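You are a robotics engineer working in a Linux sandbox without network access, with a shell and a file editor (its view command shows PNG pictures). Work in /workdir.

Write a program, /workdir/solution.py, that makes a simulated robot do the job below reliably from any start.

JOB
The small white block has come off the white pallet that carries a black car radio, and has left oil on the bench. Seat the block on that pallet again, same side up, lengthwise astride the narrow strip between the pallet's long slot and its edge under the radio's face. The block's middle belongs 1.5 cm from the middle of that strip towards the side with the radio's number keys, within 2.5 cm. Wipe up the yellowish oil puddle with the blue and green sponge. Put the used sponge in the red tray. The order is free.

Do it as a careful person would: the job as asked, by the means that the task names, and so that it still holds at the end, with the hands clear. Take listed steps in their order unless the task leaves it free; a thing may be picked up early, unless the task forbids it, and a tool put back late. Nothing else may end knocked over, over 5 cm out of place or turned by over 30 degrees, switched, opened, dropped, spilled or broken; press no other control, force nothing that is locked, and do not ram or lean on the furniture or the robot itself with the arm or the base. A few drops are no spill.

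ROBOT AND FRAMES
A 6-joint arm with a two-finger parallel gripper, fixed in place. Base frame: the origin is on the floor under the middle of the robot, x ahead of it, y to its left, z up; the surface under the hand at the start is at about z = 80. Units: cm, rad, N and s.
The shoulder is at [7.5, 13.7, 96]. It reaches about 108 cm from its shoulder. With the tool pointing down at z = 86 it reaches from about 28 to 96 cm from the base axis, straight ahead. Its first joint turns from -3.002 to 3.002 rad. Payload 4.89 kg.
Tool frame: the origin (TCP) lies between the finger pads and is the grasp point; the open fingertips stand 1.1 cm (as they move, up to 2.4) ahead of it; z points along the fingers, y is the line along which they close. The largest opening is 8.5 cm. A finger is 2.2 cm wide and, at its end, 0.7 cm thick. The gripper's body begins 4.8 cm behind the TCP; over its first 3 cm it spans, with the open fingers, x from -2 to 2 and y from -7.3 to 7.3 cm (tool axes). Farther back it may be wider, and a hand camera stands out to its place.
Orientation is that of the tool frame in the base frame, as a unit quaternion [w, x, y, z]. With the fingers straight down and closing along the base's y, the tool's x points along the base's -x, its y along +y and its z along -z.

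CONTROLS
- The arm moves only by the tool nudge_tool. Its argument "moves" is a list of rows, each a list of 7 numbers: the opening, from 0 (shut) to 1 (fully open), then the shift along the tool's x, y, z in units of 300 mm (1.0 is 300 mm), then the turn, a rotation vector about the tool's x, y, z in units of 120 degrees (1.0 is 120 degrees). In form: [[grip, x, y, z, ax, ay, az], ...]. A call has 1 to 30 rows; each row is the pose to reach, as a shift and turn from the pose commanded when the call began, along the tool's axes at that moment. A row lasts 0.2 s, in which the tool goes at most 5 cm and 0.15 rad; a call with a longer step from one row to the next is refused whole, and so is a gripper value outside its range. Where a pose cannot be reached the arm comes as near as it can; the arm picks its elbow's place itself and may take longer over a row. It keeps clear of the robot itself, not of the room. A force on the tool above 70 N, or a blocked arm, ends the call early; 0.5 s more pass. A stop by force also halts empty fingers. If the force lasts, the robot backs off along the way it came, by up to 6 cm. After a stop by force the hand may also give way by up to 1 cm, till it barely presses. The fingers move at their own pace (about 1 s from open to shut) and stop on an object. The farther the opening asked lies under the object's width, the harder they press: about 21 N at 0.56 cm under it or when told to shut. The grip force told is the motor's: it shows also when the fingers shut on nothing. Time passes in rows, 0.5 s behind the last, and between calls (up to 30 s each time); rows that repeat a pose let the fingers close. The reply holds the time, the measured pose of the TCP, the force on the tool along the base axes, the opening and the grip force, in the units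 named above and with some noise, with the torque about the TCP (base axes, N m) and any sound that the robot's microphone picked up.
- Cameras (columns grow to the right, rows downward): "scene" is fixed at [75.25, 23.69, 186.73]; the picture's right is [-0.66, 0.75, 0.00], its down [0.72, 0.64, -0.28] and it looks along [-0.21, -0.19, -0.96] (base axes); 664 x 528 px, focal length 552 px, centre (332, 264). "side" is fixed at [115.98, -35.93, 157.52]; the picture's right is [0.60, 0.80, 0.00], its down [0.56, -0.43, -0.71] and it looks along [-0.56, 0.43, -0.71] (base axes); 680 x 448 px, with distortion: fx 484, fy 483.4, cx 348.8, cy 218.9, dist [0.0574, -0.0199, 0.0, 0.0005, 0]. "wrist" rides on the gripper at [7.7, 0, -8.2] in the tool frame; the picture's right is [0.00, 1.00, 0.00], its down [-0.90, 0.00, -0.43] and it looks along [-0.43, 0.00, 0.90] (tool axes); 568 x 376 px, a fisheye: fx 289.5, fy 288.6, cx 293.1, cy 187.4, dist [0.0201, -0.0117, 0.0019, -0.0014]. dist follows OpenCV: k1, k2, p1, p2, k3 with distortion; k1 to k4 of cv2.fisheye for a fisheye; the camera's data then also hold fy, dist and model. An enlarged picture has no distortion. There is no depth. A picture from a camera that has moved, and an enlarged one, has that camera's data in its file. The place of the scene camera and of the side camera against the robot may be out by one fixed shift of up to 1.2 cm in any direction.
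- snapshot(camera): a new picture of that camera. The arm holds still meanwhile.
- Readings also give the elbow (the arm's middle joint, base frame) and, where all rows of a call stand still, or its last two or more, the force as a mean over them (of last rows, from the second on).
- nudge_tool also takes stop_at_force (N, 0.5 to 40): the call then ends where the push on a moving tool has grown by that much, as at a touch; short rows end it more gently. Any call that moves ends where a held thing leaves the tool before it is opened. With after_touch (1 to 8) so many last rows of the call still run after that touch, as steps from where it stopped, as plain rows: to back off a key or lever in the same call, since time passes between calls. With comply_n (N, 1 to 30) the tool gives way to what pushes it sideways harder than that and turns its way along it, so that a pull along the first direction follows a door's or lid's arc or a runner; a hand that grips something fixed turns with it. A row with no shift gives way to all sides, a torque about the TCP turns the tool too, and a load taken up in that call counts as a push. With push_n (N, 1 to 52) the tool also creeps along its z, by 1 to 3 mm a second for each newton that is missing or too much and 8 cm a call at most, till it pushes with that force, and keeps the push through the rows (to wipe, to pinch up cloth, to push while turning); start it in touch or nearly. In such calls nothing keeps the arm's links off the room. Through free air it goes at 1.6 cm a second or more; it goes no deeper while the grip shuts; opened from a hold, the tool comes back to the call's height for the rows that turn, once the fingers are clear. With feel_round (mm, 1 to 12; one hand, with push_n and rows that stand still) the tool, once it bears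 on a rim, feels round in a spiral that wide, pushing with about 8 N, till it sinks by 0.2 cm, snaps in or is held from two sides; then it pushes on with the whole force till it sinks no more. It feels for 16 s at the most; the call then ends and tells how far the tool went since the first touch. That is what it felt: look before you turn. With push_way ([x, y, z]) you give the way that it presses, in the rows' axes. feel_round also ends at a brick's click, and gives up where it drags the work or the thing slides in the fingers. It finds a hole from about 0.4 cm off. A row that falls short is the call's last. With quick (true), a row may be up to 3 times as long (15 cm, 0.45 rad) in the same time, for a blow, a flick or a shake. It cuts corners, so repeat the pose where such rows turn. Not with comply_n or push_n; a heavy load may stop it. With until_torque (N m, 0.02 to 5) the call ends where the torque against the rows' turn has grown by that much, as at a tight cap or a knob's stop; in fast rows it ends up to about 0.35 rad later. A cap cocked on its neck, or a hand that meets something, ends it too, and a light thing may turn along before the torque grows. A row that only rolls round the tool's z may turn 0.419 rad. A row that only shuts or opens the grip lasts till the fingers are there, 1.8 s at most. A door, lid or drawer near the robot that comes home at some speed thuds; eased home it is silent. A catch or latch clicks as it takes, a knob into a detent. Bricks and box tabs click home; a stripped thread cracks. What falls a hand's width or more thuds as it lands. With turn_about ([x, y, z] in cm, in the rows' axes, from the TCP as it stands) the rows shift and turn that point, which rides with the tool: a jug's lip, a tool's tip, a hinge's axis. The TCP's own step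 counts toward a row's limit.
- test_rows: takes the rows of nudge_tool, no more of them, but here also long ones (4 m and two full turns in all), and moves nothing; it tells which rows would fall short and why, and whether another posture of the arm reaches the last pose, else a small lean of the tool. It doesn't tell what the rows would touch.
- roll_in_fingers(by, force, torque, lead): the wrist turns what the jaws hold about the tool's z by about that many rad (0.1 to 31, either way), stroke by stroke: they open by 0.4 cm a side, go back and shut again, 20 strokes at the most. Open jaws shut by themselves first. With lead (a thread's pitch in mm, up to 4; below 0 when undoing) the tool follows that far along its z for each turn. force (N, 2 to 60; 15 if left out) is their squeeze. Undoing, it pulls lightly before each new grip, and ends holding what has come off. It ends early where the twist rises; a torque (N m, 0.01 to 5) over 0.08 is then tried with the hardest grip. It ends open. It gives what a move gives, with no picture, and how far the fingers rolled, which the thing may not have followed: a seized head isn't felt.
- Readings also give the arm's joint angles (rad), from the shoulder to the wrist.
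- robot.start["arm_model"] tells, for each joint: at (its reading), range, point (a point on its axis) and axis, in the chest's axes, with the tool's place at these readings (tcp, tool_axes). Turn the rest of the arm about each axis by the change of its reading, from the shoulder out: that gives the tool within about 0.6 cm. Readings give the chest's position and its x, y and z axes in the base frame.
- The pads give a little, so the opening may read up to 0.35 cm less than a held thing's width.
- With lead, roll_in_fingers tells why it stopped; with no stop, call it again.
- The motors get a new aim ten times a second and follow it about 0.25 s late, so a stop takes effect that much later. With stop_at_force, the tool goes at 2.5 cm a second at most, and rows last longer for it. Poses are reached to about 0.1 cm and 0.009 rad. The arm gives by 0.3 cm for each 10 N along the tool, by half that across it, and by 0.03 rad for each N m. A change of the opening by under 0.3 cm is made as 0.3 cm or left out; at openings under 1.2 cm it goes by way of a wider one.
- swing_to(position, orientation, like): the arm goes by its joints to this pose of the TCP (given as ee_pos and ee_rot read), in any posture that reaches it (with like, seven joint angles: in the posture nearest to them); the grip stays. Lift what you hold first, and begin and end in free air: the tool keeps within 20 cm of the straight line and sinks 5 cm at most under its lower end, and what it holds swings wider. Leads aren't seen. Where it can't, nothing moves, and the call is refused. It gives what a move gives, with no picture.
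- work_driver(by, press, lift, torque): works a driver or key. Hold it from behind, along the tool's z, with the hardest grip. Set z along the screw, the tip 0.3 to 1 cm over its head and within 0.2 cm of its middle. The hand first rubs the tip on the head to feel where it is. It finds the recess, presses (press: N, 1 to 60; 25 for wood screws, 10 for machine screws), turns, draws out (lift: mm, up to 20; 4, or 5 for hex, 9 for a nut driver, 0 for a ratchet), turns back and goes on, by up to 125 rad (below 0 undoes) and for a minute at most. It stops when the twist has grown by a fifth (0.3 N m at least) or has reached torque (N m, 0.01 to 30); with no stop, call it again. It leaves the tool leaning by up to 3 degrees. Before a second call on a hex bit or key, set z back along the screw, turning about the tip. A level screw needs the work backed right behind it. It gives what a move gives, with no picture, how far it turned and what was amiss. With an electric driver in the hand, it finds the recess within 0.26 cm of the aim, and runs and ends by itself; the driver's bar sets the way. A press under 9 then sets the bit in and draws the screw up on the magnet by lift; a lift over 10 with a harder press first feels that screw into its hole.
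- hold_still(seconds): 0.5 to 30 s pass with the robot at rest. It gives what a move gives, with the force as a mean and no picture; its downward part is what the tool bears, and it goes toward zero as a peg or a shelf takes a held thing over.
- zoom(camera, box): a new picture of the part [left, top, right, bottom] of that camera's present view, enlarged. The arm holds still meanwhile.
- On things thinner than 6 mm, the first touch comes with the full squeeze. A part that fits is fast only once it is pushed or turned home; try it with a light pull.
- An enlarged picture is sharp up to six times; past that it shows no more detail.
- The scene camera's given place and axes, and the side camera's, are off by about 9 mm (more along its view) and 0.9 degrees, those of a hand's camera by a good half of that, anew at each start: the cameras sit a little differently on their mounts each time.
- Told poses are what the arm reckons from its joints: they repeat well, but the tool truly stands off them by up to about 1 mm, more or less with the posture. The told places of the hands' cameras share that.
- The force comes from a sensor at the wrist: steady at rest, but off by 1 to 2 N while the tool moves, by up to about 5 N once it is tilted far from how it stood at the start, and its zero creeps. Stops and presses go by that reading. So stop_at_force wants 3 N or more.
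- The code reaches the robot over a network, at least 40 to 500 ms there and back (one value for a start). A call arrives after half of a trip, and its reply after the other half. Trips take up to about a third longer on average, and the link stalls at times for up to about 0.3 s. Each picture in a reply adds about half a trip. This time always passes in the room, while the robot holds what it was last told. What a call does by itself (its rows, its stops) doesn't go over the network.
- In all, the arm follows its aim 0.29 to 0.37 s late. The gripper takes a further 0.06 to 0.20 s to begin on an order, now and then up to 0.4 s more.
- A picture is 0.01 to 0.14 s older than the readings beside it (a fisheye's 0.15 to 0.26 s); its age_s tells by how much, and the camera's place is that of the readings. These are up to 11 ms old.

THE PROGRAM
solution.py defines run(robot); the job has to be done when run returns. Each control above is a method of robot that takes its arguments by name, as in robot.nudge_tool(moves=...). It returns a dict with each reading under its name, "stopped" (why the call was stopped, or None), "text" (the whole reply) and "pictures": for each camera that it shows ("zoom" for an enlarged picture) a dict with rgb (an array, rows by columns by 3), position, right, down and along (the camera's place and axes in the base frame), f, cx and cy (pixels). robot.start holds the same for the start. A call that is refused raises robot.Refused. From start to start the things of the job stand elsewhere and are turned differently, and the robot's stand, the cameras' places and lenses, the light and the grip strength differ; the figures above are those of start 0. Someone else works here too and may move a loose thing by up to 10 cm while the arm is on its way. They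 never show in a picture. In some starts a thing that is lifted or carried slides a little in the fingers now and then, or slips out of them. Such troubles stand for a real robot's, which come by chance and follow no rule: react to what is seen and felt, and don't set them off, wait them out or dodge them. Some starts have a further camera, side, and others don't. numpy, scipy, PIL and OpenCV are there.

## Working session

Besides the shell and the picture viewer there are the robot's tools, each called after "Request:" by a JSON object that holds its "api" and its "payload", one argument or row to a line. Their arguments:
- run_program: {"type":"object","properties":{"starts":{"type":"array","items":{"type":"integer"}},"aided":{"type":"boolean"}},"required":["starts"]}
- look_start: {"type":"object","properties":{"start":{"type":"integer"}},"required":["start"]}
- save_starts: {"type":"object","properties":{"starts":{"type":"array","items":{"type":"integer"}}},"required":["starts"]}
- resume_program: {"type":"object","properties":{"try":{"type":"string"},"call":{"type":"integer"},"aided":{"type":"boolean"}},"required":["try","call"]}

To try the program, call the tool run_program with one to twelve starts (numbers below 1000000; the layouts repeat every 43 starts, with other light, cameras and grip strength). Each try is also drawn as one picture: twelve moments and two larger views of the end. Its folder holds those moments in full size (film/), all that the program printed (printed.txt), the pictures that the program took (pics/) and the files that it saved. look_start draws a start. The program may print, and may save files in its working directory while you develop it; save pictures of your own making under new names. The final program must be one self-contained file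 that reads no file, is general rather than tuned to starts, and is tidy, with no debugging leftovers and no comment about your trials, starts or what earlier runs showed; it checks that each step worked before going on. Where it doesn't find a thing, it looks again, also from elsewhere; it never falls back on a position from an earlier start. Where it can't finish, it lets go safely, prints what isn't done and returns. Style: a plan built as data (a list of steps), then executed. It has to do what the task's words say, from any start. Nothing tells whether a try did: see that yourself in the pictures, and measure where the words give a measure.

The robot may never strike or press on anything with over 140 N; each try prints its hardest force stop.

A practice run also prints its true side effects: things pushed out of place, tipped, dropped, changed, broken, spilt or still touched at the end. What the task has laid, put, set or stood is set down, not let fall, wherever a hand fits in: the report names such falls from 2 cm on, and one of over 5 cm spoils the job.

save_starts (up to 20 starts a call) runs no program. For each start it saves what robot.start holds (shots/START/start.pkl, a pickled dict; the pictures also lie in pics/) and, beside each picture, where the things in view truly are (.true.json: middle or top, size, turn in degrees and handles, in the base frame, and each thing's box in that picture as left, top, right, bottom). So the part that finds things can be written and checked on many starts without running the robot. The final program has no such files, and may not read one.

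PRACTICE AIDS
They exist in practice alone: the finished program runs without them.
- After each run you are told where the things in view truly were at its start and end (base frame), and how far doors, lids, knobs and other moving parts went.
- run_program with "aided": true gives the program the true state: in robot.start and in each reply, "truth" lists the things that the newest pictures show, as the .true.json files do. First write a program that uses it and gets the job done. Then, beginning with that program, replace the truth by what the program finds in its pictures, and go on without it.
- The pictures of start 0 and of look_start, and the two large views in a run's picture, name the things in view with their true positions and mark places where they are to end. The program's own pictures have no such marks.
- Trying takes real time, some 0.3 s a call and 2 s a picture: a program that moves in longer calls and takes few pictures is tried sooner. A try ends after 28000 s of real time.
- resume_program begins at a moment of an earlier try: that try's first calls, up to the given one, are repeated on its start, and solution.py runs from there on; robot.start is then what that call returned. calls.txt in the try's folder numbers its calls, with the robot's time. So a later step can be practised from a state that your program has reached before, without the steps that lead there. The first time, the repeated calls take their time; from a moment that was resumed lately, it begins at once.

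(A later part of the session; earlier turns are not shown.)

View /workdir/tmp/a.png

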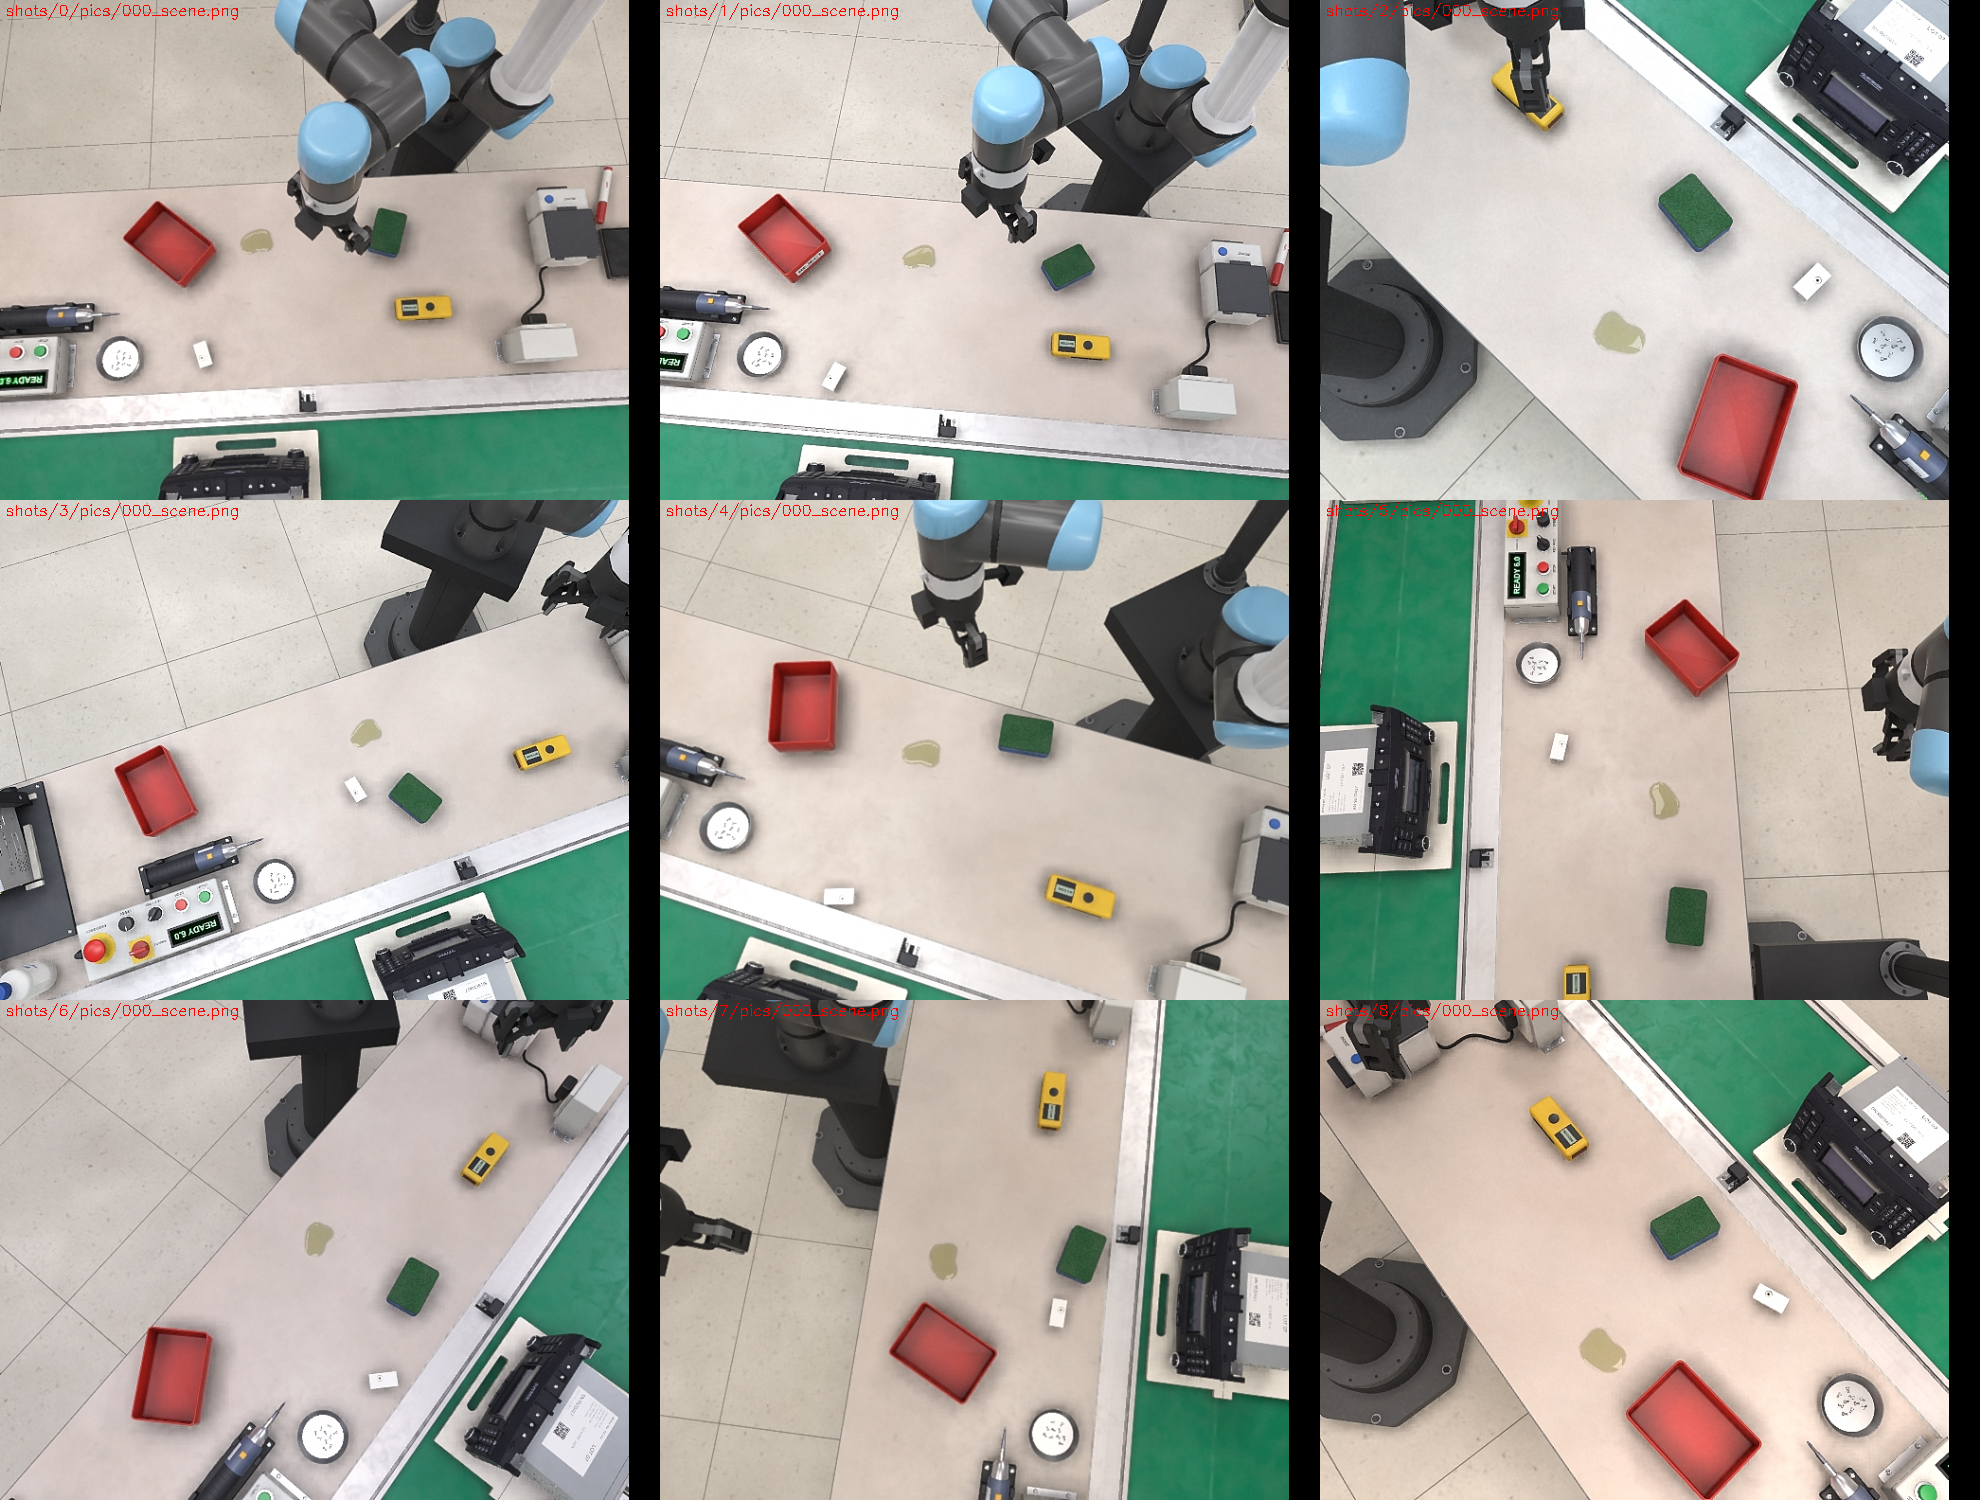

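View /workdir/tmp/b.png

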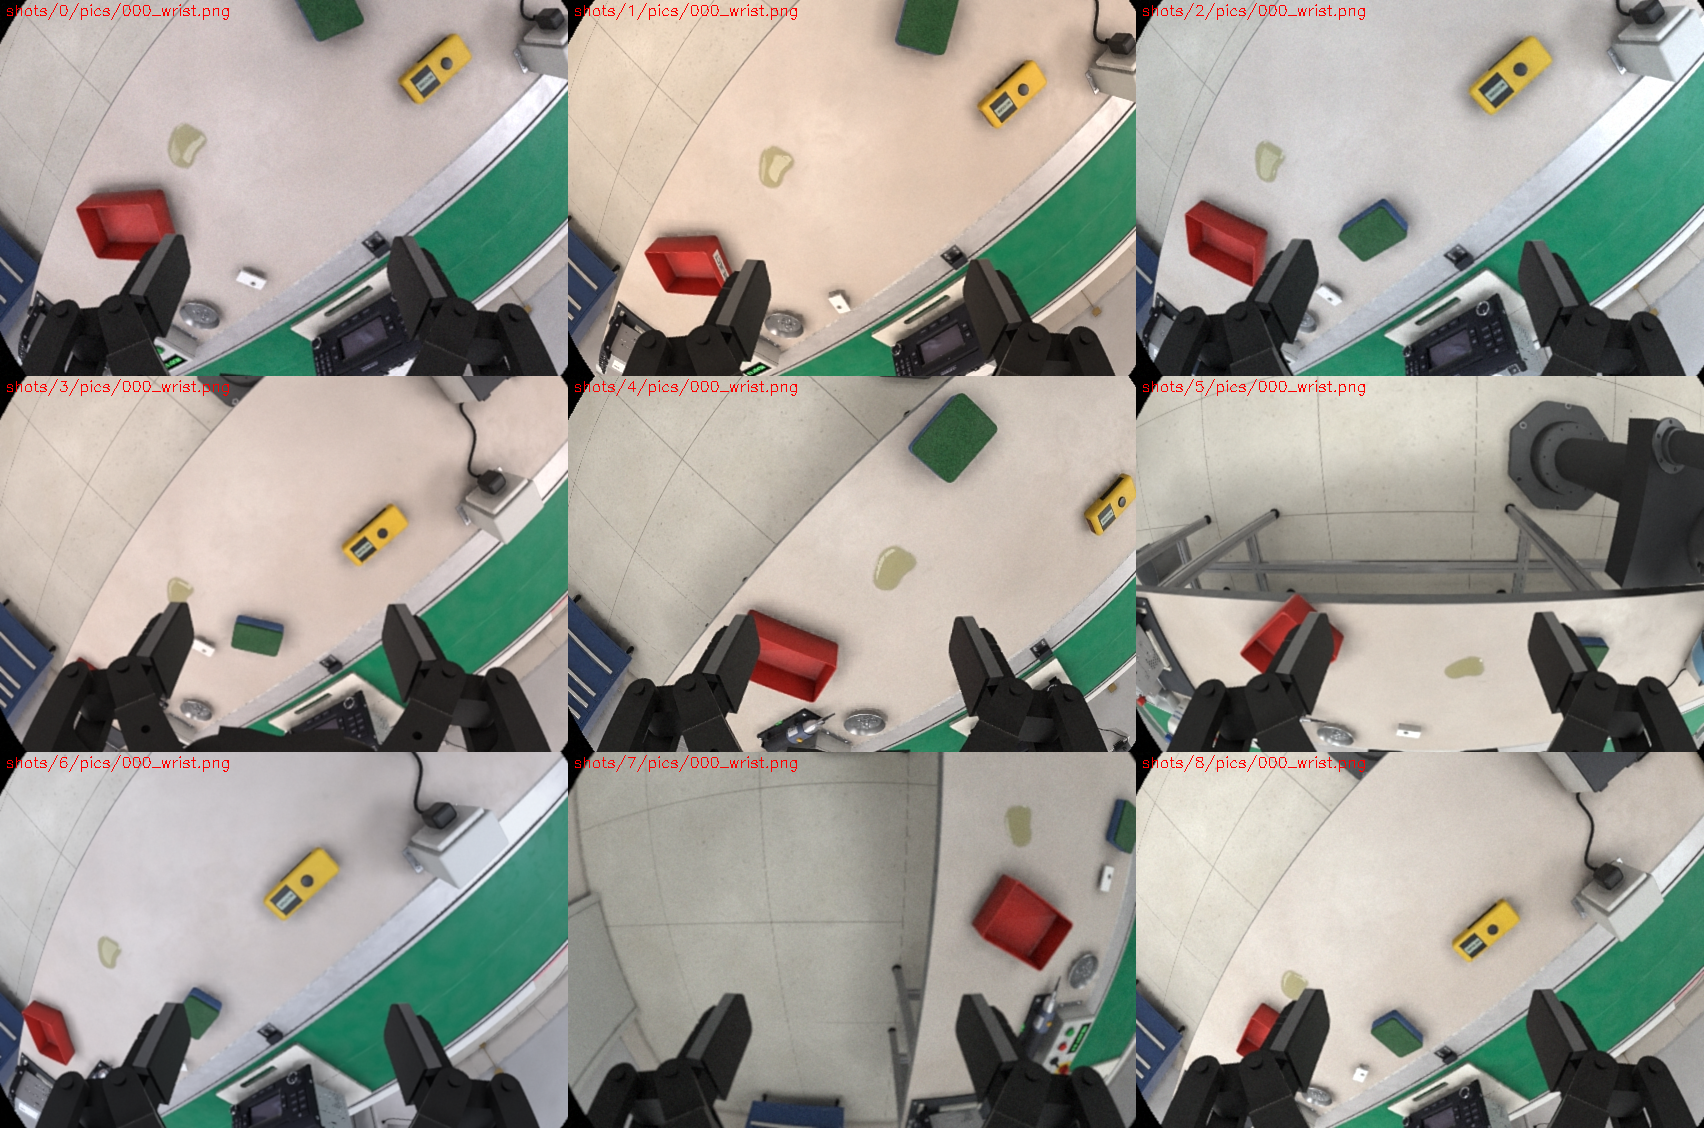

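View /workdir/tmp/c.png

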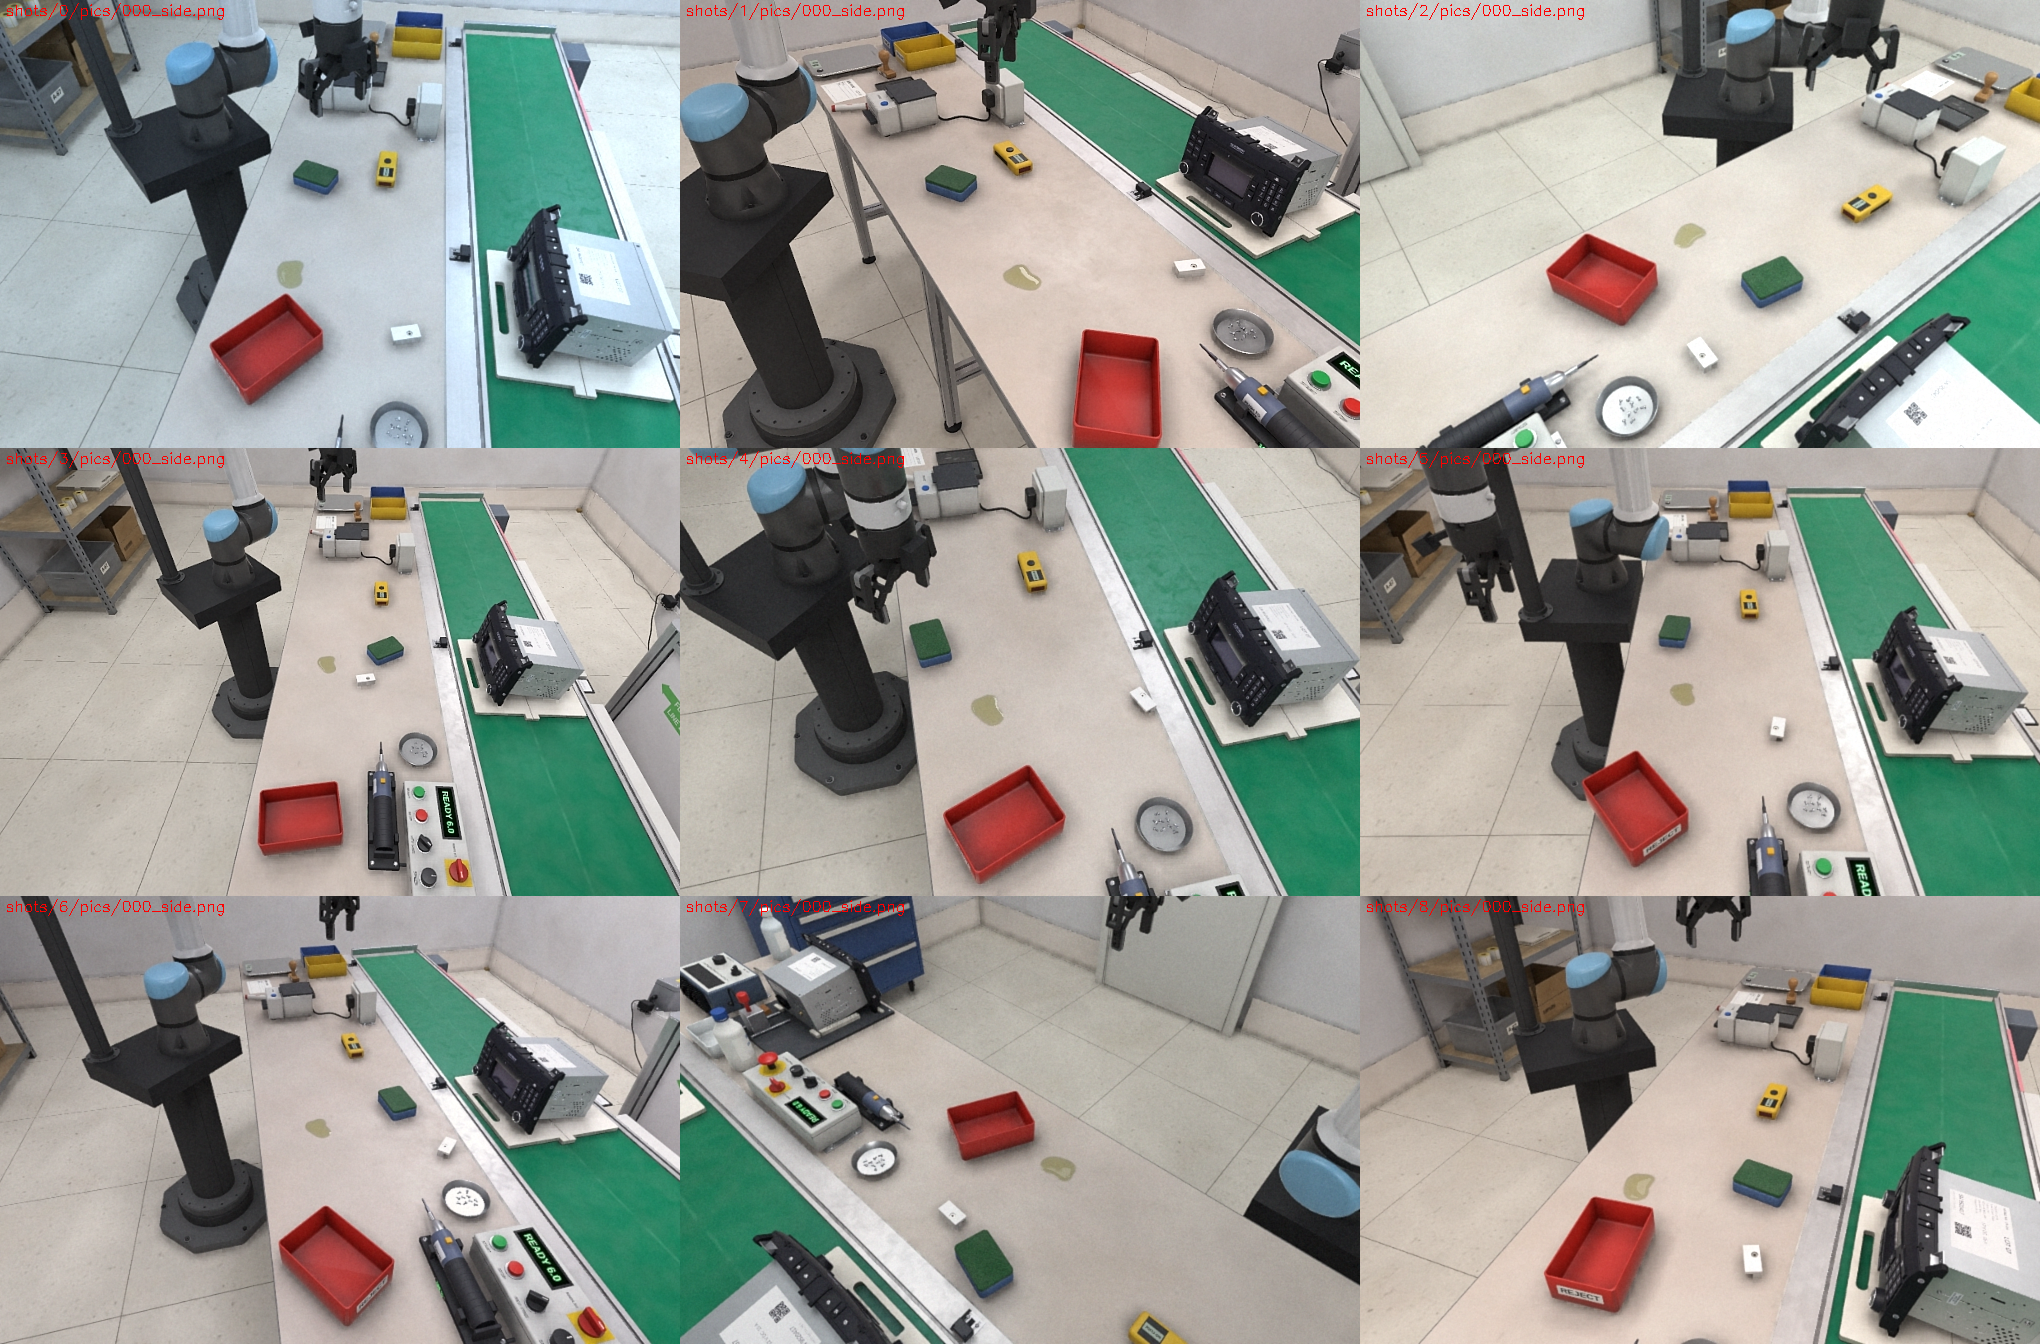

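```bash
cd /workdir; cat > tab.py <<'E'
import json,pickle,glob,numpy as np,sys
for i in range(20):
    d=pickle.load(open(f'shots/{i}/start.pkl','rb'))
    T={}
    for f in glob.glob(f'shots/{i}/pics/*.true.json'):
        for t in json.load(open(f))['things']: T[t['name']]=t
    b=T.get('small white edge block');p=T.get('pallet front edge');s=T.get('sponge');r=T.get('reject tray')
    print(i,'ee',d['ee_pos'],d['ee_rot'],list(d['pictures']),'sh',d['arm_model']['point'][1], d['chest position'])
    print('   blk',b['centre'],b['yaw'],b['size'],'pal',p['top'],p['yaw'],'R=%.1f'%np.hypot(*p['top'][:2]),'sp',s['centre'],s['top_z'],'tray',r['centre'],r['yaw'],r['size'])
    w=d['pictures']['wrist']; print('   wrist',w['rgb'].shape,w['f'],w.get('model'),np.round(w['position']-np.array(d['ee_pos']),2),w['along'],'scene',d['pictures']['scene']['position'],d['pictures']['scene']['f'],d['pictures']['scene'].get('model'))
    if i==0: print(list(T))
E
python3 tab.py
```

```text
0 ee [55.4, 7.98, 111.73] [0.0, 0.0, 1.0, 0.0] ['scene', 'wrist', 'side'] sh [7.53, 13.71, 0.0] [0.0, -0.0, 96.01]
   blk [84.9, 0.9, 80.9] 63.0 [5.0, 2.6, 1.8] pal [90.7, 16.8, 80.0] -45.0 R=92.2 sp [40.2, 12.0, 81.6] 83.2 tray [73.2, -20.3, 82.7] 4.0 [11.0, 16.0, 5.5]
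   wrist (376, 568, 3) 289.5 fisheye [-7.72 -0.12  8.14] [ 4.307e-01  2.000e-04 -9.025e-01] scene [ 75.25  23.69 186.73] 551.6 None
['small white edge block', 'pallet front edge', 'sponge', 'reject tray', 'scan button', 'yellow code scanner', 'radio power key', 'radio fm key', 'radio am key', 'radio aux key', 'radio disc key', 'radio mute key', 'radio upper left soft key', 'radio test key', 'radio lower left soft key', 'radio volume knob']
1 ee [60.02, 5.93, 113.01] [0.0, 0.0, 1.0, 0.0] ['scene', 'wrist', 'side'] sh [7.93, 13.66, 0.0] [-0.0, -0.0, 95.99]
   blk [95.4, 1.5, 80.9] 24.0 [5.0, 2.6, 1.8] pal [97.8, 16.8, 80.0] -45.0 R=99.2 sp [45.3, 14.3, 81.6] 83.2 tray [86.6, -28.4, 82.7] -174.0 [11.0, 16.0, 5.5]
   wrist (376, 568, 3) 289.5 fisheye [-7.75  0.07  8.14] [ 4.296e-01  6.000e-04 -9.030e-01] scene [ 86.43  32.51 188.7 ] 586.4 None
2 ee [53.46, 16.88, 110.94] [0.0, 0.0, 1.0, 0.0] ['scene', 'wrist', 'side'] sh [5.0, 13.76, 0.0] [-0.01, 0.0, 96.01]
   blk [87.2, -1.6, 80.9] 41.0 [5.0, 2.6, 1.8] pal [90.7, 16.8, 80.0] -45.0 R=92.2 sp [71.5, 8.8, 81.6] 83.2 tray [75.1, -20.6, 82.7] -23.0 [11.0, 16.0, 5.5]
   wrist (376, 568, 3) 289.5 fisheye [-7.76 -0.05  8.14] [ 4.297e-01  4.000e-04 -9.029e-01] scene [ 61.84 -18.97 175.48] 716.7 None
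3 ee [43.11, 17.98, 116.75] [0.0, 0.0, 1.0, 0.0] ['scene', 'wrist', 'side'] sh [4.35, 13.7, 0.0] [0.01, -0.0, 96.0]
   blk [76.2, -1.1, 80.9] 57.0 [5.0, 2.6, 1.8] pal [94.3, 20.3, 80.0] -45.0 R=96.5 sp [72.3, 11.0, 81.6] 83.2 tray [95.0, -38.1, 82.7] -36.0 [11.0, 16.0, 5.5]
   wrist (376, 568, 3) 289.5 fisheye [-7.61  0.07  8.11] [ 4.321e-01  6.000e-04 -9.018e-01] scene [ 92.16  -1.37 186.85] 535.7 None
4 ee [53.25, -16.16, 107.97] [0.0, -0.001, 1.0, 0.0] ['scene', 'wrist', 'side'] sh [13.81, 11.38, 0.0] [0.0, 0.01, 95.98]
   blk [87.5, 5.5, 80.9] 154.0 [5.0, 2.6, 1.8] pal [94.3, 13.3, 80.0] -45.0 R=95.2 sp [45.3, -5.0, 81.6] 83.2 tray [79.1, -28.7, 82.7] -25.0 [11.0, 16.0, 5.5]
   wrist (376, 568, 3) 289.5 fisheye [-7.63 -0.11  8.12] [ 0.4299 -0.0013 -0.9028] scene [ 71.47  22.58 185.39] 621.6 None
5 ee [1.85, -54.3, 107.78] [0.0, 0.0, 1.0, 0.0] ['scene', 'wrist', 'side'] sh [19.08, -4.4, 0.0] [0.0, 0.02, 96.0]
   blk [51.4, -59.0, 80.9] -103.0 [5.0, 2.6, 1.8] pal [71.0, -52.3, 80.0] -90.0 R=88.2 sp [29.1, -27.2, 81.6] 83.2 tray [25.3, -77.7, 82.7] 39.0 [11.0, 16.0, 5.5]
   wrist (376, 568, 3) 289.5 fisheye [-7.66  0.05  8.1 ] [ 4.327e-01 -3.000e-04 -9.015e-01] scene [ 37.43 -30.1  187.22] 609.6 None
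6 ee [48.7, 22.75, 113.89] [0.0, 0.0, 1.0, 0.0] ['scene', 'wrist', 'side'] sh [3.13, 13.5, 0.0] [-0.0, -0.01, 96.01]
   blk [92.1, -2.9, 80.9] -90.0 [5.0, 2.6, 1.8] pal [94.3, 13.2, 80.0] -45.0 R=95.2 sp [75.8, 5.2, 81.6] 83.2 tray [87.0, -40.0, 82.7] 77.0 [11.0, 16.0, 5.5]
   wrist (376, 568, 3) 289.5 fisheye [-7.62  0.05  8.15] [ 0.4291 -0.001  -0.9033] scene [ 96.55 -15.37 182.04] 577.1 None
7 ee [54.85, 5.46, 117.17] [0.0, 0.0, 1.0, 0.0] ['scene', 'wrist', 'side'] sh [8.27, 13.61, 0.0] [-0.0, -0.0, 96.01]
   blk [55.1, 54.0, 80.9] 177.0 [5.0, 2.6, 1.8] pal [52.3, 71.0, 80.0] 0.0 R=88.2 sp [43.8, 57.1, 81.6] 83.2 tray [64.8, 34.3, 82.7] 153.0 [11.0, 16.0, 5.5]
   wrist (376, 568, 3) 289.5 fisheye [-7.71 -0.09  8.14] [ 4.298e-01 -4.000e-04 -9.029e-01] scene [ 63.36  38.07 179.72] 563.0 None
8 ee [43.7, 18.41, 115.79] [0.0, 0.0, 1.0, 0.0] ['scene', 'wrist', 'side'] sh [4.22, 13.68, 0.0] [0.0, -0.01, 96.01]
   blk [91.5, 3.0, 80.9] 157.0 [5.0, 2.6, 1.8] pal [97.8, 16.8, 80.0] -45.0 R=99.2 sp [77.4, 12.7, 81.6] 83.2 tray [81.4, -17.6, 82.7] 51.0 [11.0, 16.0, 5.5]
   wrist (376, 568, 3) 289.5 fisheye [-7.76 -0.06  8.16] [ 4.316e-01 -1.000e-04 -9.021e-01] scene [ 73.28 -23.33 174.26] 657.8 None
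9 ee [51.35, -22.52, 115.81] [0.0, 0.0, 1.0, 0.0] ['scene', 'wrist', 'side'] sh [15.19, 10.29, 0.0] [-0.0, -0.01, 95.98]
   blk [86.7, 1.0, 80.9] -127.0 [5.0, 2.6, 1.8] pal [94.3, 13.2, 80.0] -45.0 R=95.2 sp [69.3, 9.6, 81.6] 83.2 tray [75.0, -25.5, 82.7] -118.0 [11.0, 16.0, 5.5]
   wrist (376, 568, 3) 289.5 fisheye [-7.78 -0.04  8.15] [ 4.309e-01 -6.000e-04 -9.024e-01] scene [ 88.93   0.82 175.99] 511.8 None
10 ee [40.98, -42.76, 115.34] [0.0, 0.0, 1.0, 0.0] ['scene', 'wrist', 'side'] sh [18.48, 5.88, 0.0] [-0.01, 0.02, 96.01]
   blk [79.0, -4.6, 80.9] -43.0 [5.0, 2.6, 1.8] pal [97.8, 16.8, 80.0] -45.0 R=99.2 sp [75.3, 23.9, 81.8] 83.6 tray [98.5, -36.0, 82.7] -55.0 [11.0, 16.0, 5.5]
   wrist (376, 568, 3) 289.5 fisheye [-7.76 -0.01  8.15] [ 4.279e-01  2.000e-04 -9.039e-01] scene [ 93.08 -37.21 181.92] 451.0 None
11 ee [54.18, 23.38, 108.53] [0.001, 0.0, 1.0, 0.0] ['scene', 'wrist', 'side'] sh [3.27, 13.53, 0.0] [-0.0, -0.01, 96.0]
   blk [81.9, 6.1, 80.9] 68.0 [5.0, 2.6, 1.8] pal [87.2, 20.3, 80.0] -45.0 R=89.5 sp [47.0, 15.9, 81.6] 83.2 tray [75.9, -20.6, 82.7] 59.0 [11.0, 16.0, 5.5]
   wrist (376, 568, 3) 289.5 fisheye [-7.78  0.06  8.12] [ 4.309e-01  3.000e-04 -9.025e-01] scene [ 84.81 -12.26 180.3 ] 605.0 None
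12 ee [55.29, 8.98, 115.92] [0.0, 0.0, 1.0, 0.0] ['scene', 'wrist', 'side'] sh [7.25, 13.74, 0.0] [-0.01, -0.0, 96.02]
   blk [89.4, 3.0, 80.9] -33.0 [5.0, 2.6, 1.8] pal [94.3, 13.3, 80.0] -45.0 R=95.2 sp [44.8, 1.8, 81.6] 83.2 tray [70.8, -28.0, 82.7] -103.0 [11.0, 16.0, 5.5]
   wrist (376, 568, 3) 289.5 fisheye [-7.72 -0.1   8.16] [ 4.310e-01 -5.000e-04 -9.024e-01] scene [ 70.4    2.84 187.15] 445.2 None
13 ee [55.42, -0.45, 112.61] [0.001, -0.002, 1.0, 0.0] ['scene', 'wrist', 'side'] sh [9.87, 13.25, 0.0] [0.03, 0.01, 95.99]
   blk [81.8, 2.5, 80.9] 19.0 [5.0, 2.6, 1.8] pal [90.7, 23.9, 80.0] -45.0 R=93.8 sp [44.0, 20.6, 81.6] 83.2 tray [80.8, -24.1, 82.7] -97.0 [11.0, 16.0, 5.5]
   wrist (376, 568, 3) 289.5 fisheye [-7.6  -0.01  8.12] [ 0.4303  0.0017 -0.9027] scene [ 73.59  25.6  189.11] 507.1 None
14 ee [53.47, -31.57, 111.53] [0.0, -0.001, 1.0, 0.0] ['scene', 'wrist', 'side'] sh [16.13, 9.37, 0.0] [0.0, -0.01, 96.0]
   blk [90.2, -3.4, 80.9] -165.0 [5.0, 2.6, 1.8] pal [97.8, 16.8, 80.0] -45.0 R=99.2 sp [44.6, 10.6, 81.6] 83.2 tray [91.9, -37.4, 82.7] -91.0 [11.0, 16.0, 5.5]
   wrist (376, 568, 3) 289.5 fisheye [-7.62  0.05  8.14] [ 0.4297  0.0016 -0.903 ] scene [102.55   4.63 192.04] 522.7 None
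15 ee [48.77, 15.4, 112.25] [0.0, 0.0, 1.0, 0.0] ['scene', 'wrist', 'side'] sh [5.36, 13.79, 0.0] [-0.01, 0.01, 95.98]
   blk [61.1, 56.4, 80.9] -156.0 [5.0, 2.6, 1.8] pal [57.3, 71.0, 80.0] 0.0 R=91.2 sp [34.9, 40.0, 81.6] 83.2 tray [76.5, 28.6, 82.7] 14.0 [11.0, 16.0, 5.5]
   wrist (376, 568, 3) 289.5 fisheye [-7.61  0.07  8.16] [ 4.295e-01 -3.000e-04 -9.030e-01] scene [ 74.98  50.55 177.09] 524.7 None
16 ee [50.28, 30.56, 107.73] [0.0, 0.0, 1.0, 0.0] ['scene', 'wrist', 'side'] sh [1.24, 12.95, 0.0] [-0.0, -0.01, 95.99]
   blk [84.9, 8.1, 80.9] -143.0 [5.0, 2.6, 1.8] pal [94.3, 20.3, 80.0] -45.0 R=96.5 sp [41.8, 16.5, 81.6] 83.2 tray [81.4, -27.4, 82.7] -23.0 [11.0, 16.0, 5.5]
   wrist (376, 568, 3) 289.5 fisheye [-7.76  0.03  8.16] [ 0.4313  0.0013 -0.9022] scene [ 51.54 -23.21 187.35] 606.0 None
17 ee [60.44, -7.56, 111.06] [0.001, 0.001, 1.0, -0.001] ['scene', 'wrist', 'side'] sh [11.17, 12.8, 0.0] [0.02, 0.01, 96.01]
   blk [55.1, -60.8, 80.9] -167.0 [5.0, 2.6, 1.8] pal [71.0, -57.3, 80.0] -90.0 R=91.2 sp [35.6, -33.9, 81.6] 83.2 tray [31.5, -85.7, 82.7] -26.0 [11.0, 16.0, 5.5]
   wrist (376, 568, 3) 289.5 fisheye [-7.84  0.02  8.12] [ 0.4319 -0.0038 -0.902 ] scene [ 36.31 -41.43 189.19] 404.4 None
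18 ee [32.84, -35.1, 117.15] [-0.001, -0.001, 1.0, 0.0] ['scene', 'wrist', 'side'] sh [18.99, 4.66, 0.0] [-0.0, -0.01, 95.98]
   blk [83.6, -3.4, 80.9] -46.0 [5.0, 2.6, 1.8] pal [90.7, 16.8, 80.0] -45.0 R=92.2 sp [41.4, 7.7, 81.6] 83.2 tray [76.5, -33.6, 82.7] -56.0 [11.0, 16.0, 5.5]
   wrist (376, 568, 3) 289.5 fisheye [-7.6  -0.01  8.15] [ 4.275e-01 -2.000e-04 -9.040e-01] scene [ 60.02 -18.93 185.92] 628.1 None
19 ee [30.18, 37.49, 116.1] [-0.001, 0.0, 1.0, 0.0] ['scene', 'wrist', 'side'] sh [-2.81, 10.62, 0.0] [-0.01, -0.02, 96.02]
   blk [58.8, 54.3, 80.9] -8.0 [5.0, 2.6, 1.8] pal [52.3, 71.0, 80.0] 0.0 R=88.2 sp [26.6, 48.7, 81.6] 83.2 tray [80.8, 28.9, 82.7] -134.0 [11.0, 16.0, 5.5]
   wrist (376, 568, 3) 289.5 fisheye [-7.77  0.    8.13] [ 0.429  -0.     -0.9032] scene [ 71.97  67.63 178.39] 573.8 None
```

```bash
cd /workdir; mkdir -p dev; cat > dev/base.py <<'E'
import math, pickle
import numpy as np, cv2
from scipy.spatial.transform import Rotation as Rot

UP = np.array([0., 0., 1.])
def unit(v):
    v = np.asarray(v, float); return v / np.linalg.norm(v)
def heading(a):
    return np.array([math.cos(a), math.sin(a), 0.])
def tool_rot(yaw, lean=0.):
    """camera behind, looking toward yaw; fingers lean toward yaw"""
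    h = heading(yaw)
    z = h * math.sin(lean) - UP * math.cos(lean)
    y = np.cross(UP, h)
    return np.column_stack([np.cross(y, z), y, z])
class Arm:
    def __init__(s, robot):
        s.robot = robot; s.grip = 1.; s.take(robot.start); s.n = 0
    def take(s, r):
        s.last = r; s.p = np.array(r['ee_pos'], float); q = r['ee_rot']
        s.R = Rot.from_quat([q[1], q[2], q[3], q[0]]).as_matrix(); return r
    def rows(s, p, R, step=4., turn=.13, grip=None):
        d = s.R.T @ (np.asarray(p) - s.p); w = Rot.from_matrix(s.R.T @ R).as_rotvec()
        n = max(1, math.ceil(max(np.linalg.norm(d) / step, np.linalg.norm(w) / turn)))
        g = s.grip if grip is None else grip
        return [[g, *(d * k / n / 30), *(w * k / n / (2 * math.pi / 3))] for k in range(1, n + 1)]
    def move(s, p, R=None, step=4., turn=.13, **kw):
        R = s.R if R is None else R
        while True:
            rows = s.rows(p, R, step, turn)
            r = s.take(s.robot.nudge_tool(moves=[[float(x) for x in q] for q in rows[:30]], **kw))
            if len(rows) <= 30 or r['stopped']: break
        print('move', np.round(p, 2), '->', s.p, 'F', r['ft_force'], 'T', r['wrist_torque'], 'w', r['gripper_width'], r['stopped'], 't', r['time_s'])
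        return r
    def jaws(s, g, n=1):
        s.grip = g
        r = s.take(s.robot.nudge_tool(moves=[[g, 0, 0, 0, 0, 0, 0]] * n))
        print('jaws', g, r['gripper_width'], r['grasp_force'], r['stopped'])
        return r
    def save(s, name, r):
        pickle.dump(r, open(name + '.pkl', 'wb'))
        for c, p in r['pictures'].items():
            cv2.imwrite(f'{name}_{c}.png', p['rgb'][..., ::-1])
        return r
def project(c, P):
    d = np.asarray(P, float) - c['position']
    x, y, z = d @ c['right'], d @ c['down'], d @ c['along']
    if c.get('model') == 'fisheye':
        r = np.hypot(x, y); t = np.arctan2(r, z); k = c['dist']
        td = t * (1 + k[0]*t**2 + k[1]*t**4 + k[2]*t**6 + k[3]*t**8)
        a, b = x / r * td, y / r * td
    else:
        a, b = x / z, y / z
    return np.array([c['cx'] + c['f'] * a, c['cy'] + c.get('fy', c['f']) * b])
E
cat dev/base.py > solution.py; cat >> solution.py <<'E'

def run(robot):
    A = Arm(robot)
    T = {t['name']: t for t in robot.start['truth']} if isinstance(robot.start['truth'], list) else robot.start['truth']
    b = np.array(T['small white edge block']['centre']); by = math.radians(T['small white edge block']['yaw'])
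    g = np.array(T['pallet front edge']['top']); gy = math.radians(T['pallet front edge']['yaw']) + math.pi / 2
    def zoom(name, cam, P, w):
        r = robot.snapshot(camera=cam); c = r['pictures'][cam]; A.save(name, r)
        u, v = project(c, P)
        try:
            r = robot.zoom(camera=cam, box=[int(u - w), int(v - w * .7), int(u + w), int(v + w * .7)]); A.save(name + 'z', r)
            print(r['text']); print({k: v for k, v in r['pictures']['zoom'].items() if k != 'rgb'}, r['pictures']['zoom']['rgb'].shape)
        except robot.Refused as e: print('refused', e)
    zoom('s0', 'side', b, 40)
    zoom('s1', 'side', g, 60)
    zoom('s2', 'scene', g, 60)
    r = A.move(b + [-8, -4, 14], tool_rot(0.3, 0.3)); print(r['text'], r.keys(), list(r['pictures']))
    zoom('b0', 'wrist', b, 60)
    R = tool_rot(by, 0.5)
    A.move(b - 9 * heading(by) + 8 * UP, R)
    zoom('b1', 'wrist', b, 60)
    R = tool_rot(by - math.pi / 2, 0.5)
    A.move(b - 9 * heading(by - math.pi / 2) + 8 * UP, R)
    zoom('b2', 'wrist', b, 60)
    A.move(g - 5 * heading(gy) + 14 * UP, tool_rot(gy, 0.3))
    zoom('g0', 'wrist', g, 110)
    A.move(g - 2 * heading(gy) + 7 * UP, tool_rot(gy, 0.3))
    zoom('g1', 'wrist', g, 140)
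    A.move(g - 9 * heading(gy) + 7 * UP, tool_rot(gy, 0.6))
    zoom('g2', 'wrist', g, 140)
    A.move(g - 12 * heading(gy) + 20 * UP, tool_rot(gy, 0.3))
E
```

```text
(no output)
```

Request:
{"api": "run_program", "payload": {
  "starts": [0],
  "aided": true
}}

```text
start 0: the program ran to its end; ended at 20 s after 25 calls; force stops 0; side effects: sponge was laid on the spill, not wiped over it; picture: runs/002_start0/film.png
truly, at the start (base frame, cm): small white edge block middle [84.9, 0.9, 80.9], turned 63.0 degrees; pallet front edge top [90.7, 16.8, 80.0], turned -45.0 degrees; sponge middle [40.2, 12.0, 81.6]; reject tray middle [73.2, -20.3, 82.7], turned 4.0 degrees; scan button middle [46.9, 28.8, 82.6], slid to -0.0 (shut 0.0, open 0.2); yellow code scanner middle [47.7, 27.9, 81.3], turned -45.0 degrees; radio power key middle [87.0, 28.5, 93.6], slid to -0.0 (shut 0.0, open 0.1); radio fm key middle [86.2, 29.1, 92.0], slid to -0.0 (shut 0.0, open 0.1); radio am key middle [87.4, 27.6, 92.0], slid to -0.0 (shut 0.0, open 0.1); radio aux key middle [86.0, 29.0, 90.4], slid to -0.0 (shut 0.0, open 0.1); radio disc key middle [87.3, 27.5, 90.4], slid to -0.0 (shut 0.0, open 0.1); radio mute key middle [85.8, 28.8, 88.8], slid to -0.0 (shut 0.0, open 0.1); radio upper left soft key middle [88.9, 25.5, 90.2], slid to -0.0 (shut 0.0, open 0.1); radio test key middle [87.1, 27.3, 88.8], slid to -0.0 (shut 0.0, open 0.1); radio lower left soft key middle [88.7, 25.3, 88.1], slid to -0.0 (shut 0.0, open 0.1); radio volume knob middle [85.7, 27.4, 85.5], turned to 0.0 degrees (shut 0.0, open 270.0)
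truly, at the end (base frame, cm): small white edge block middle [84.9, 0.9, 80.9], turned 63.0 degrees; pallet front edge top [90.7, 16.8, 80.0], turned -45.0 degrees; sponge middle [40.2, 12.0, 81.6]; reject tray middle [73.2, -20.3, 82.7], turned 4.0 degrees; radio upper right soft key middle [97.6, 16.8, 90.2], slid to -0.0 (shut 0.0, open 0.1); radio number one key middle [99.3, 15.7, 92.1], slid to -0.0 (shut 0.0, open 0.1); radio eject key middle [100.6, 14.9, 93.6], slid to -0.0 (shut 0.0, open 0.1); radio number four key middle [99.2, 15.6, 90.8], slid to -0.0 (shut 0.0, open 0.1); radio number two key middle [100.5, 14.7, 92.1], slid to -0.0 (shut 0.0, open 0.1); radio upper left soft key middle [88.9, 25.5, 90.2], slid to -0.0 (shut 0.0, open 0.1); radio lower right soft key middle [97.4, 16.6, 88.1], slid to -0.0 (shut 0.0, open 0.1); radio number seven key middle [99.1, 15.4, 89.5], slid to -0.0 (shut 0.0, open 0.1); radio number five key middle [100.3, 14.6, 90.8], slid to -0.0 (shut 0.0, open 0.1); radio am key middle [87.4, 27.6, 92.0], slid to -0.0 (shut 0.0, open 0.1); radio star key middle [98.9, 15.3, 88.2], slid to -0.0 (shut 0.0, open 0.1); radio number three key middle [101.6, 13.8, 92.1], slid to -0.0 (shut 0.0, open 0.1)
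truly, parts that move: scan button slides from 0 (shut) to 2 (open) mm: -0 at the start, -0 to -0 on the way, -0 at the end; radio power key slides from 0 (shut) to 1 (open) mm: -0 at the start, -0 to -0 on the way, -0 at the end; radio fm key slides from 0 (shut) to 1 (open) mm: -0 at the start, -0 to -0 on the way, -0 at the end; radio am key slides from 0 (shut) to 1 (open) mm: -0 at the start, -0 to -0 on the way, -0 at the end; radio aux key slides from 0 (shut) to 1 (open) mm: -0 at the start, -0 to -0 on the way, -0 at the end; radio disc key slides from 0 (shut) to 1 (open) mm: -0 at the start, -0 to -0 on the way, -0 at the end; radio mute key slides from 0 (shut) to 1 (open) mm: -0 at the start, -0 to -0 on the way, -0 at the end; radio upper left soft key slides from 0 (shut) to 1 (open) mm: -0 at the start, -0 to -0 on the way, -0 at the end
urn about the tool's z of", 'chest position', 'chest axes', 'truth', 'pictures']) []
4.62 times; it has an f, cx and cy of its own
{'position': array([ 67.52,  -6.11, 100.4 ]), 'right': array([-0.2932,  0.956 , -0.0013]), 'down': array([0.703 , 0.2165, 0.6774]), 'along': array([ 0.6479,  0.1978, -0.7356]), 'f': 1336.9, 'cx': 201.7, 'cy': 256.6, 'age_s': 0.253} (568, 568, 3)
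move [80.81 -7.12 88.9 ] -> [80.83 -7.09 88.96] F [-1.9, 1.2, -2.9] T [0.0, -0.34, -0.13] w 8.51 None t 6.7
4.58 times; it has an f, cx and cy of its own
{'position': array([ 75.99, -16.68,  92.38]), 'right': array([-0.8922,  0.4518,  0.001 ]), 'down': array([0.2652, 0.522 , 0.8106]), 'along': array([ 0.3657,  0.7235, -0.5856]), 'f': 1327.0, 'cx': 289.1, 'cy': 151.9, 'age_s': 0.246} (568, 568, 3)
move [76.88  4.99 88.9 ] -> [76.93  4.99 88.87] F [-1.7, 1.4, -1.0] T [-0.22, -0.32, 0.01] w 8.51 None t 10.6
4.58 times; it has an f, cx and cy of its own
{'position': array([67.34,  9.75, 92.22]), 'right': array([ 4.522e-01,  8.919e-01, -8.000e-04]), 'down': array([ 0.516 , -0.2608,  0.8159]), 'along': array([ 0.7275, -0.3694, -0.5781]), 'f': 1327.0, 'cx': 284.4, 'cy': 156.9, 'age_s': 0.238} (568, 568, 3)
move [87.16 13.26 94.  ] -> [87.13 13.27 93.98] F [-1.4, 0.8, -2.2] T [-0.06, -0.28, -0.04] w 8.51 None t 13.9
2.35 times; it has an f, cx and cy of its own
{'position': array([80.18,  6.24, 99.46]), 'right': array([-0.7064,  0.7078,  0.0069]), 'down': array([0.5231, 0.5153, 0.6789]), 'along': array([ 0.477 ,  0.4831, -0.7343]), 'f': 681.3, 'cx': 289.9, 'cy': 357.2, 'age_s': 0.233} (568, 568, 3)
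move [89.29 15.39 87.  ] -> [89.3  15.35 86.99] F [-1.2, 0.5, -0.3] T [-0.08, -0.19, -0.02] w 8.51 None t 15.6
1.79 times; it has an f, cx and cy of its own
{'position': array([82.37,  8.32, 92.44]), 'right': array([-0.712 ,  0.7022, -0.0023]), 'down': array([0.5142, 0.5236, 0.6792]), 'along': array([ 0.4782,  0.4823, -0.734 ]), 'f': 519.4, 'cx': 284.0, 'cy': 275.9, 'age_s': 0.249} (568, 568, 3)
move [84.34 10.44 87.  ] -> [84.33 10.52 87.02] F [-2.6, 1.3, -4.2] T [0.04, -0.56, -0.17] w 8.51 None t 17.5
1.76 times; it has an f, cx and cy of its own
{'position': array([76.48,  2.72, 89.44]), 'right': array([-0.7034,  0.7108, -0.0011]), 'down': array([0.3579, 0.3556, 0.8634]), 'along': array([ 0.6141,  0.6069, -0.5046]), 'f': 508.1, 'cx': 284.0, 'cy': 230.5, 'age_s': 0.24} (568, 568, 3)
move [ 82.21   8.31 100.  ] -> [ 82.18   8.19 100.07] F [-1.2, 0.9, -1.9] T [-0.09, -0.24, -0.04] w 8.51 None t 19.6
```

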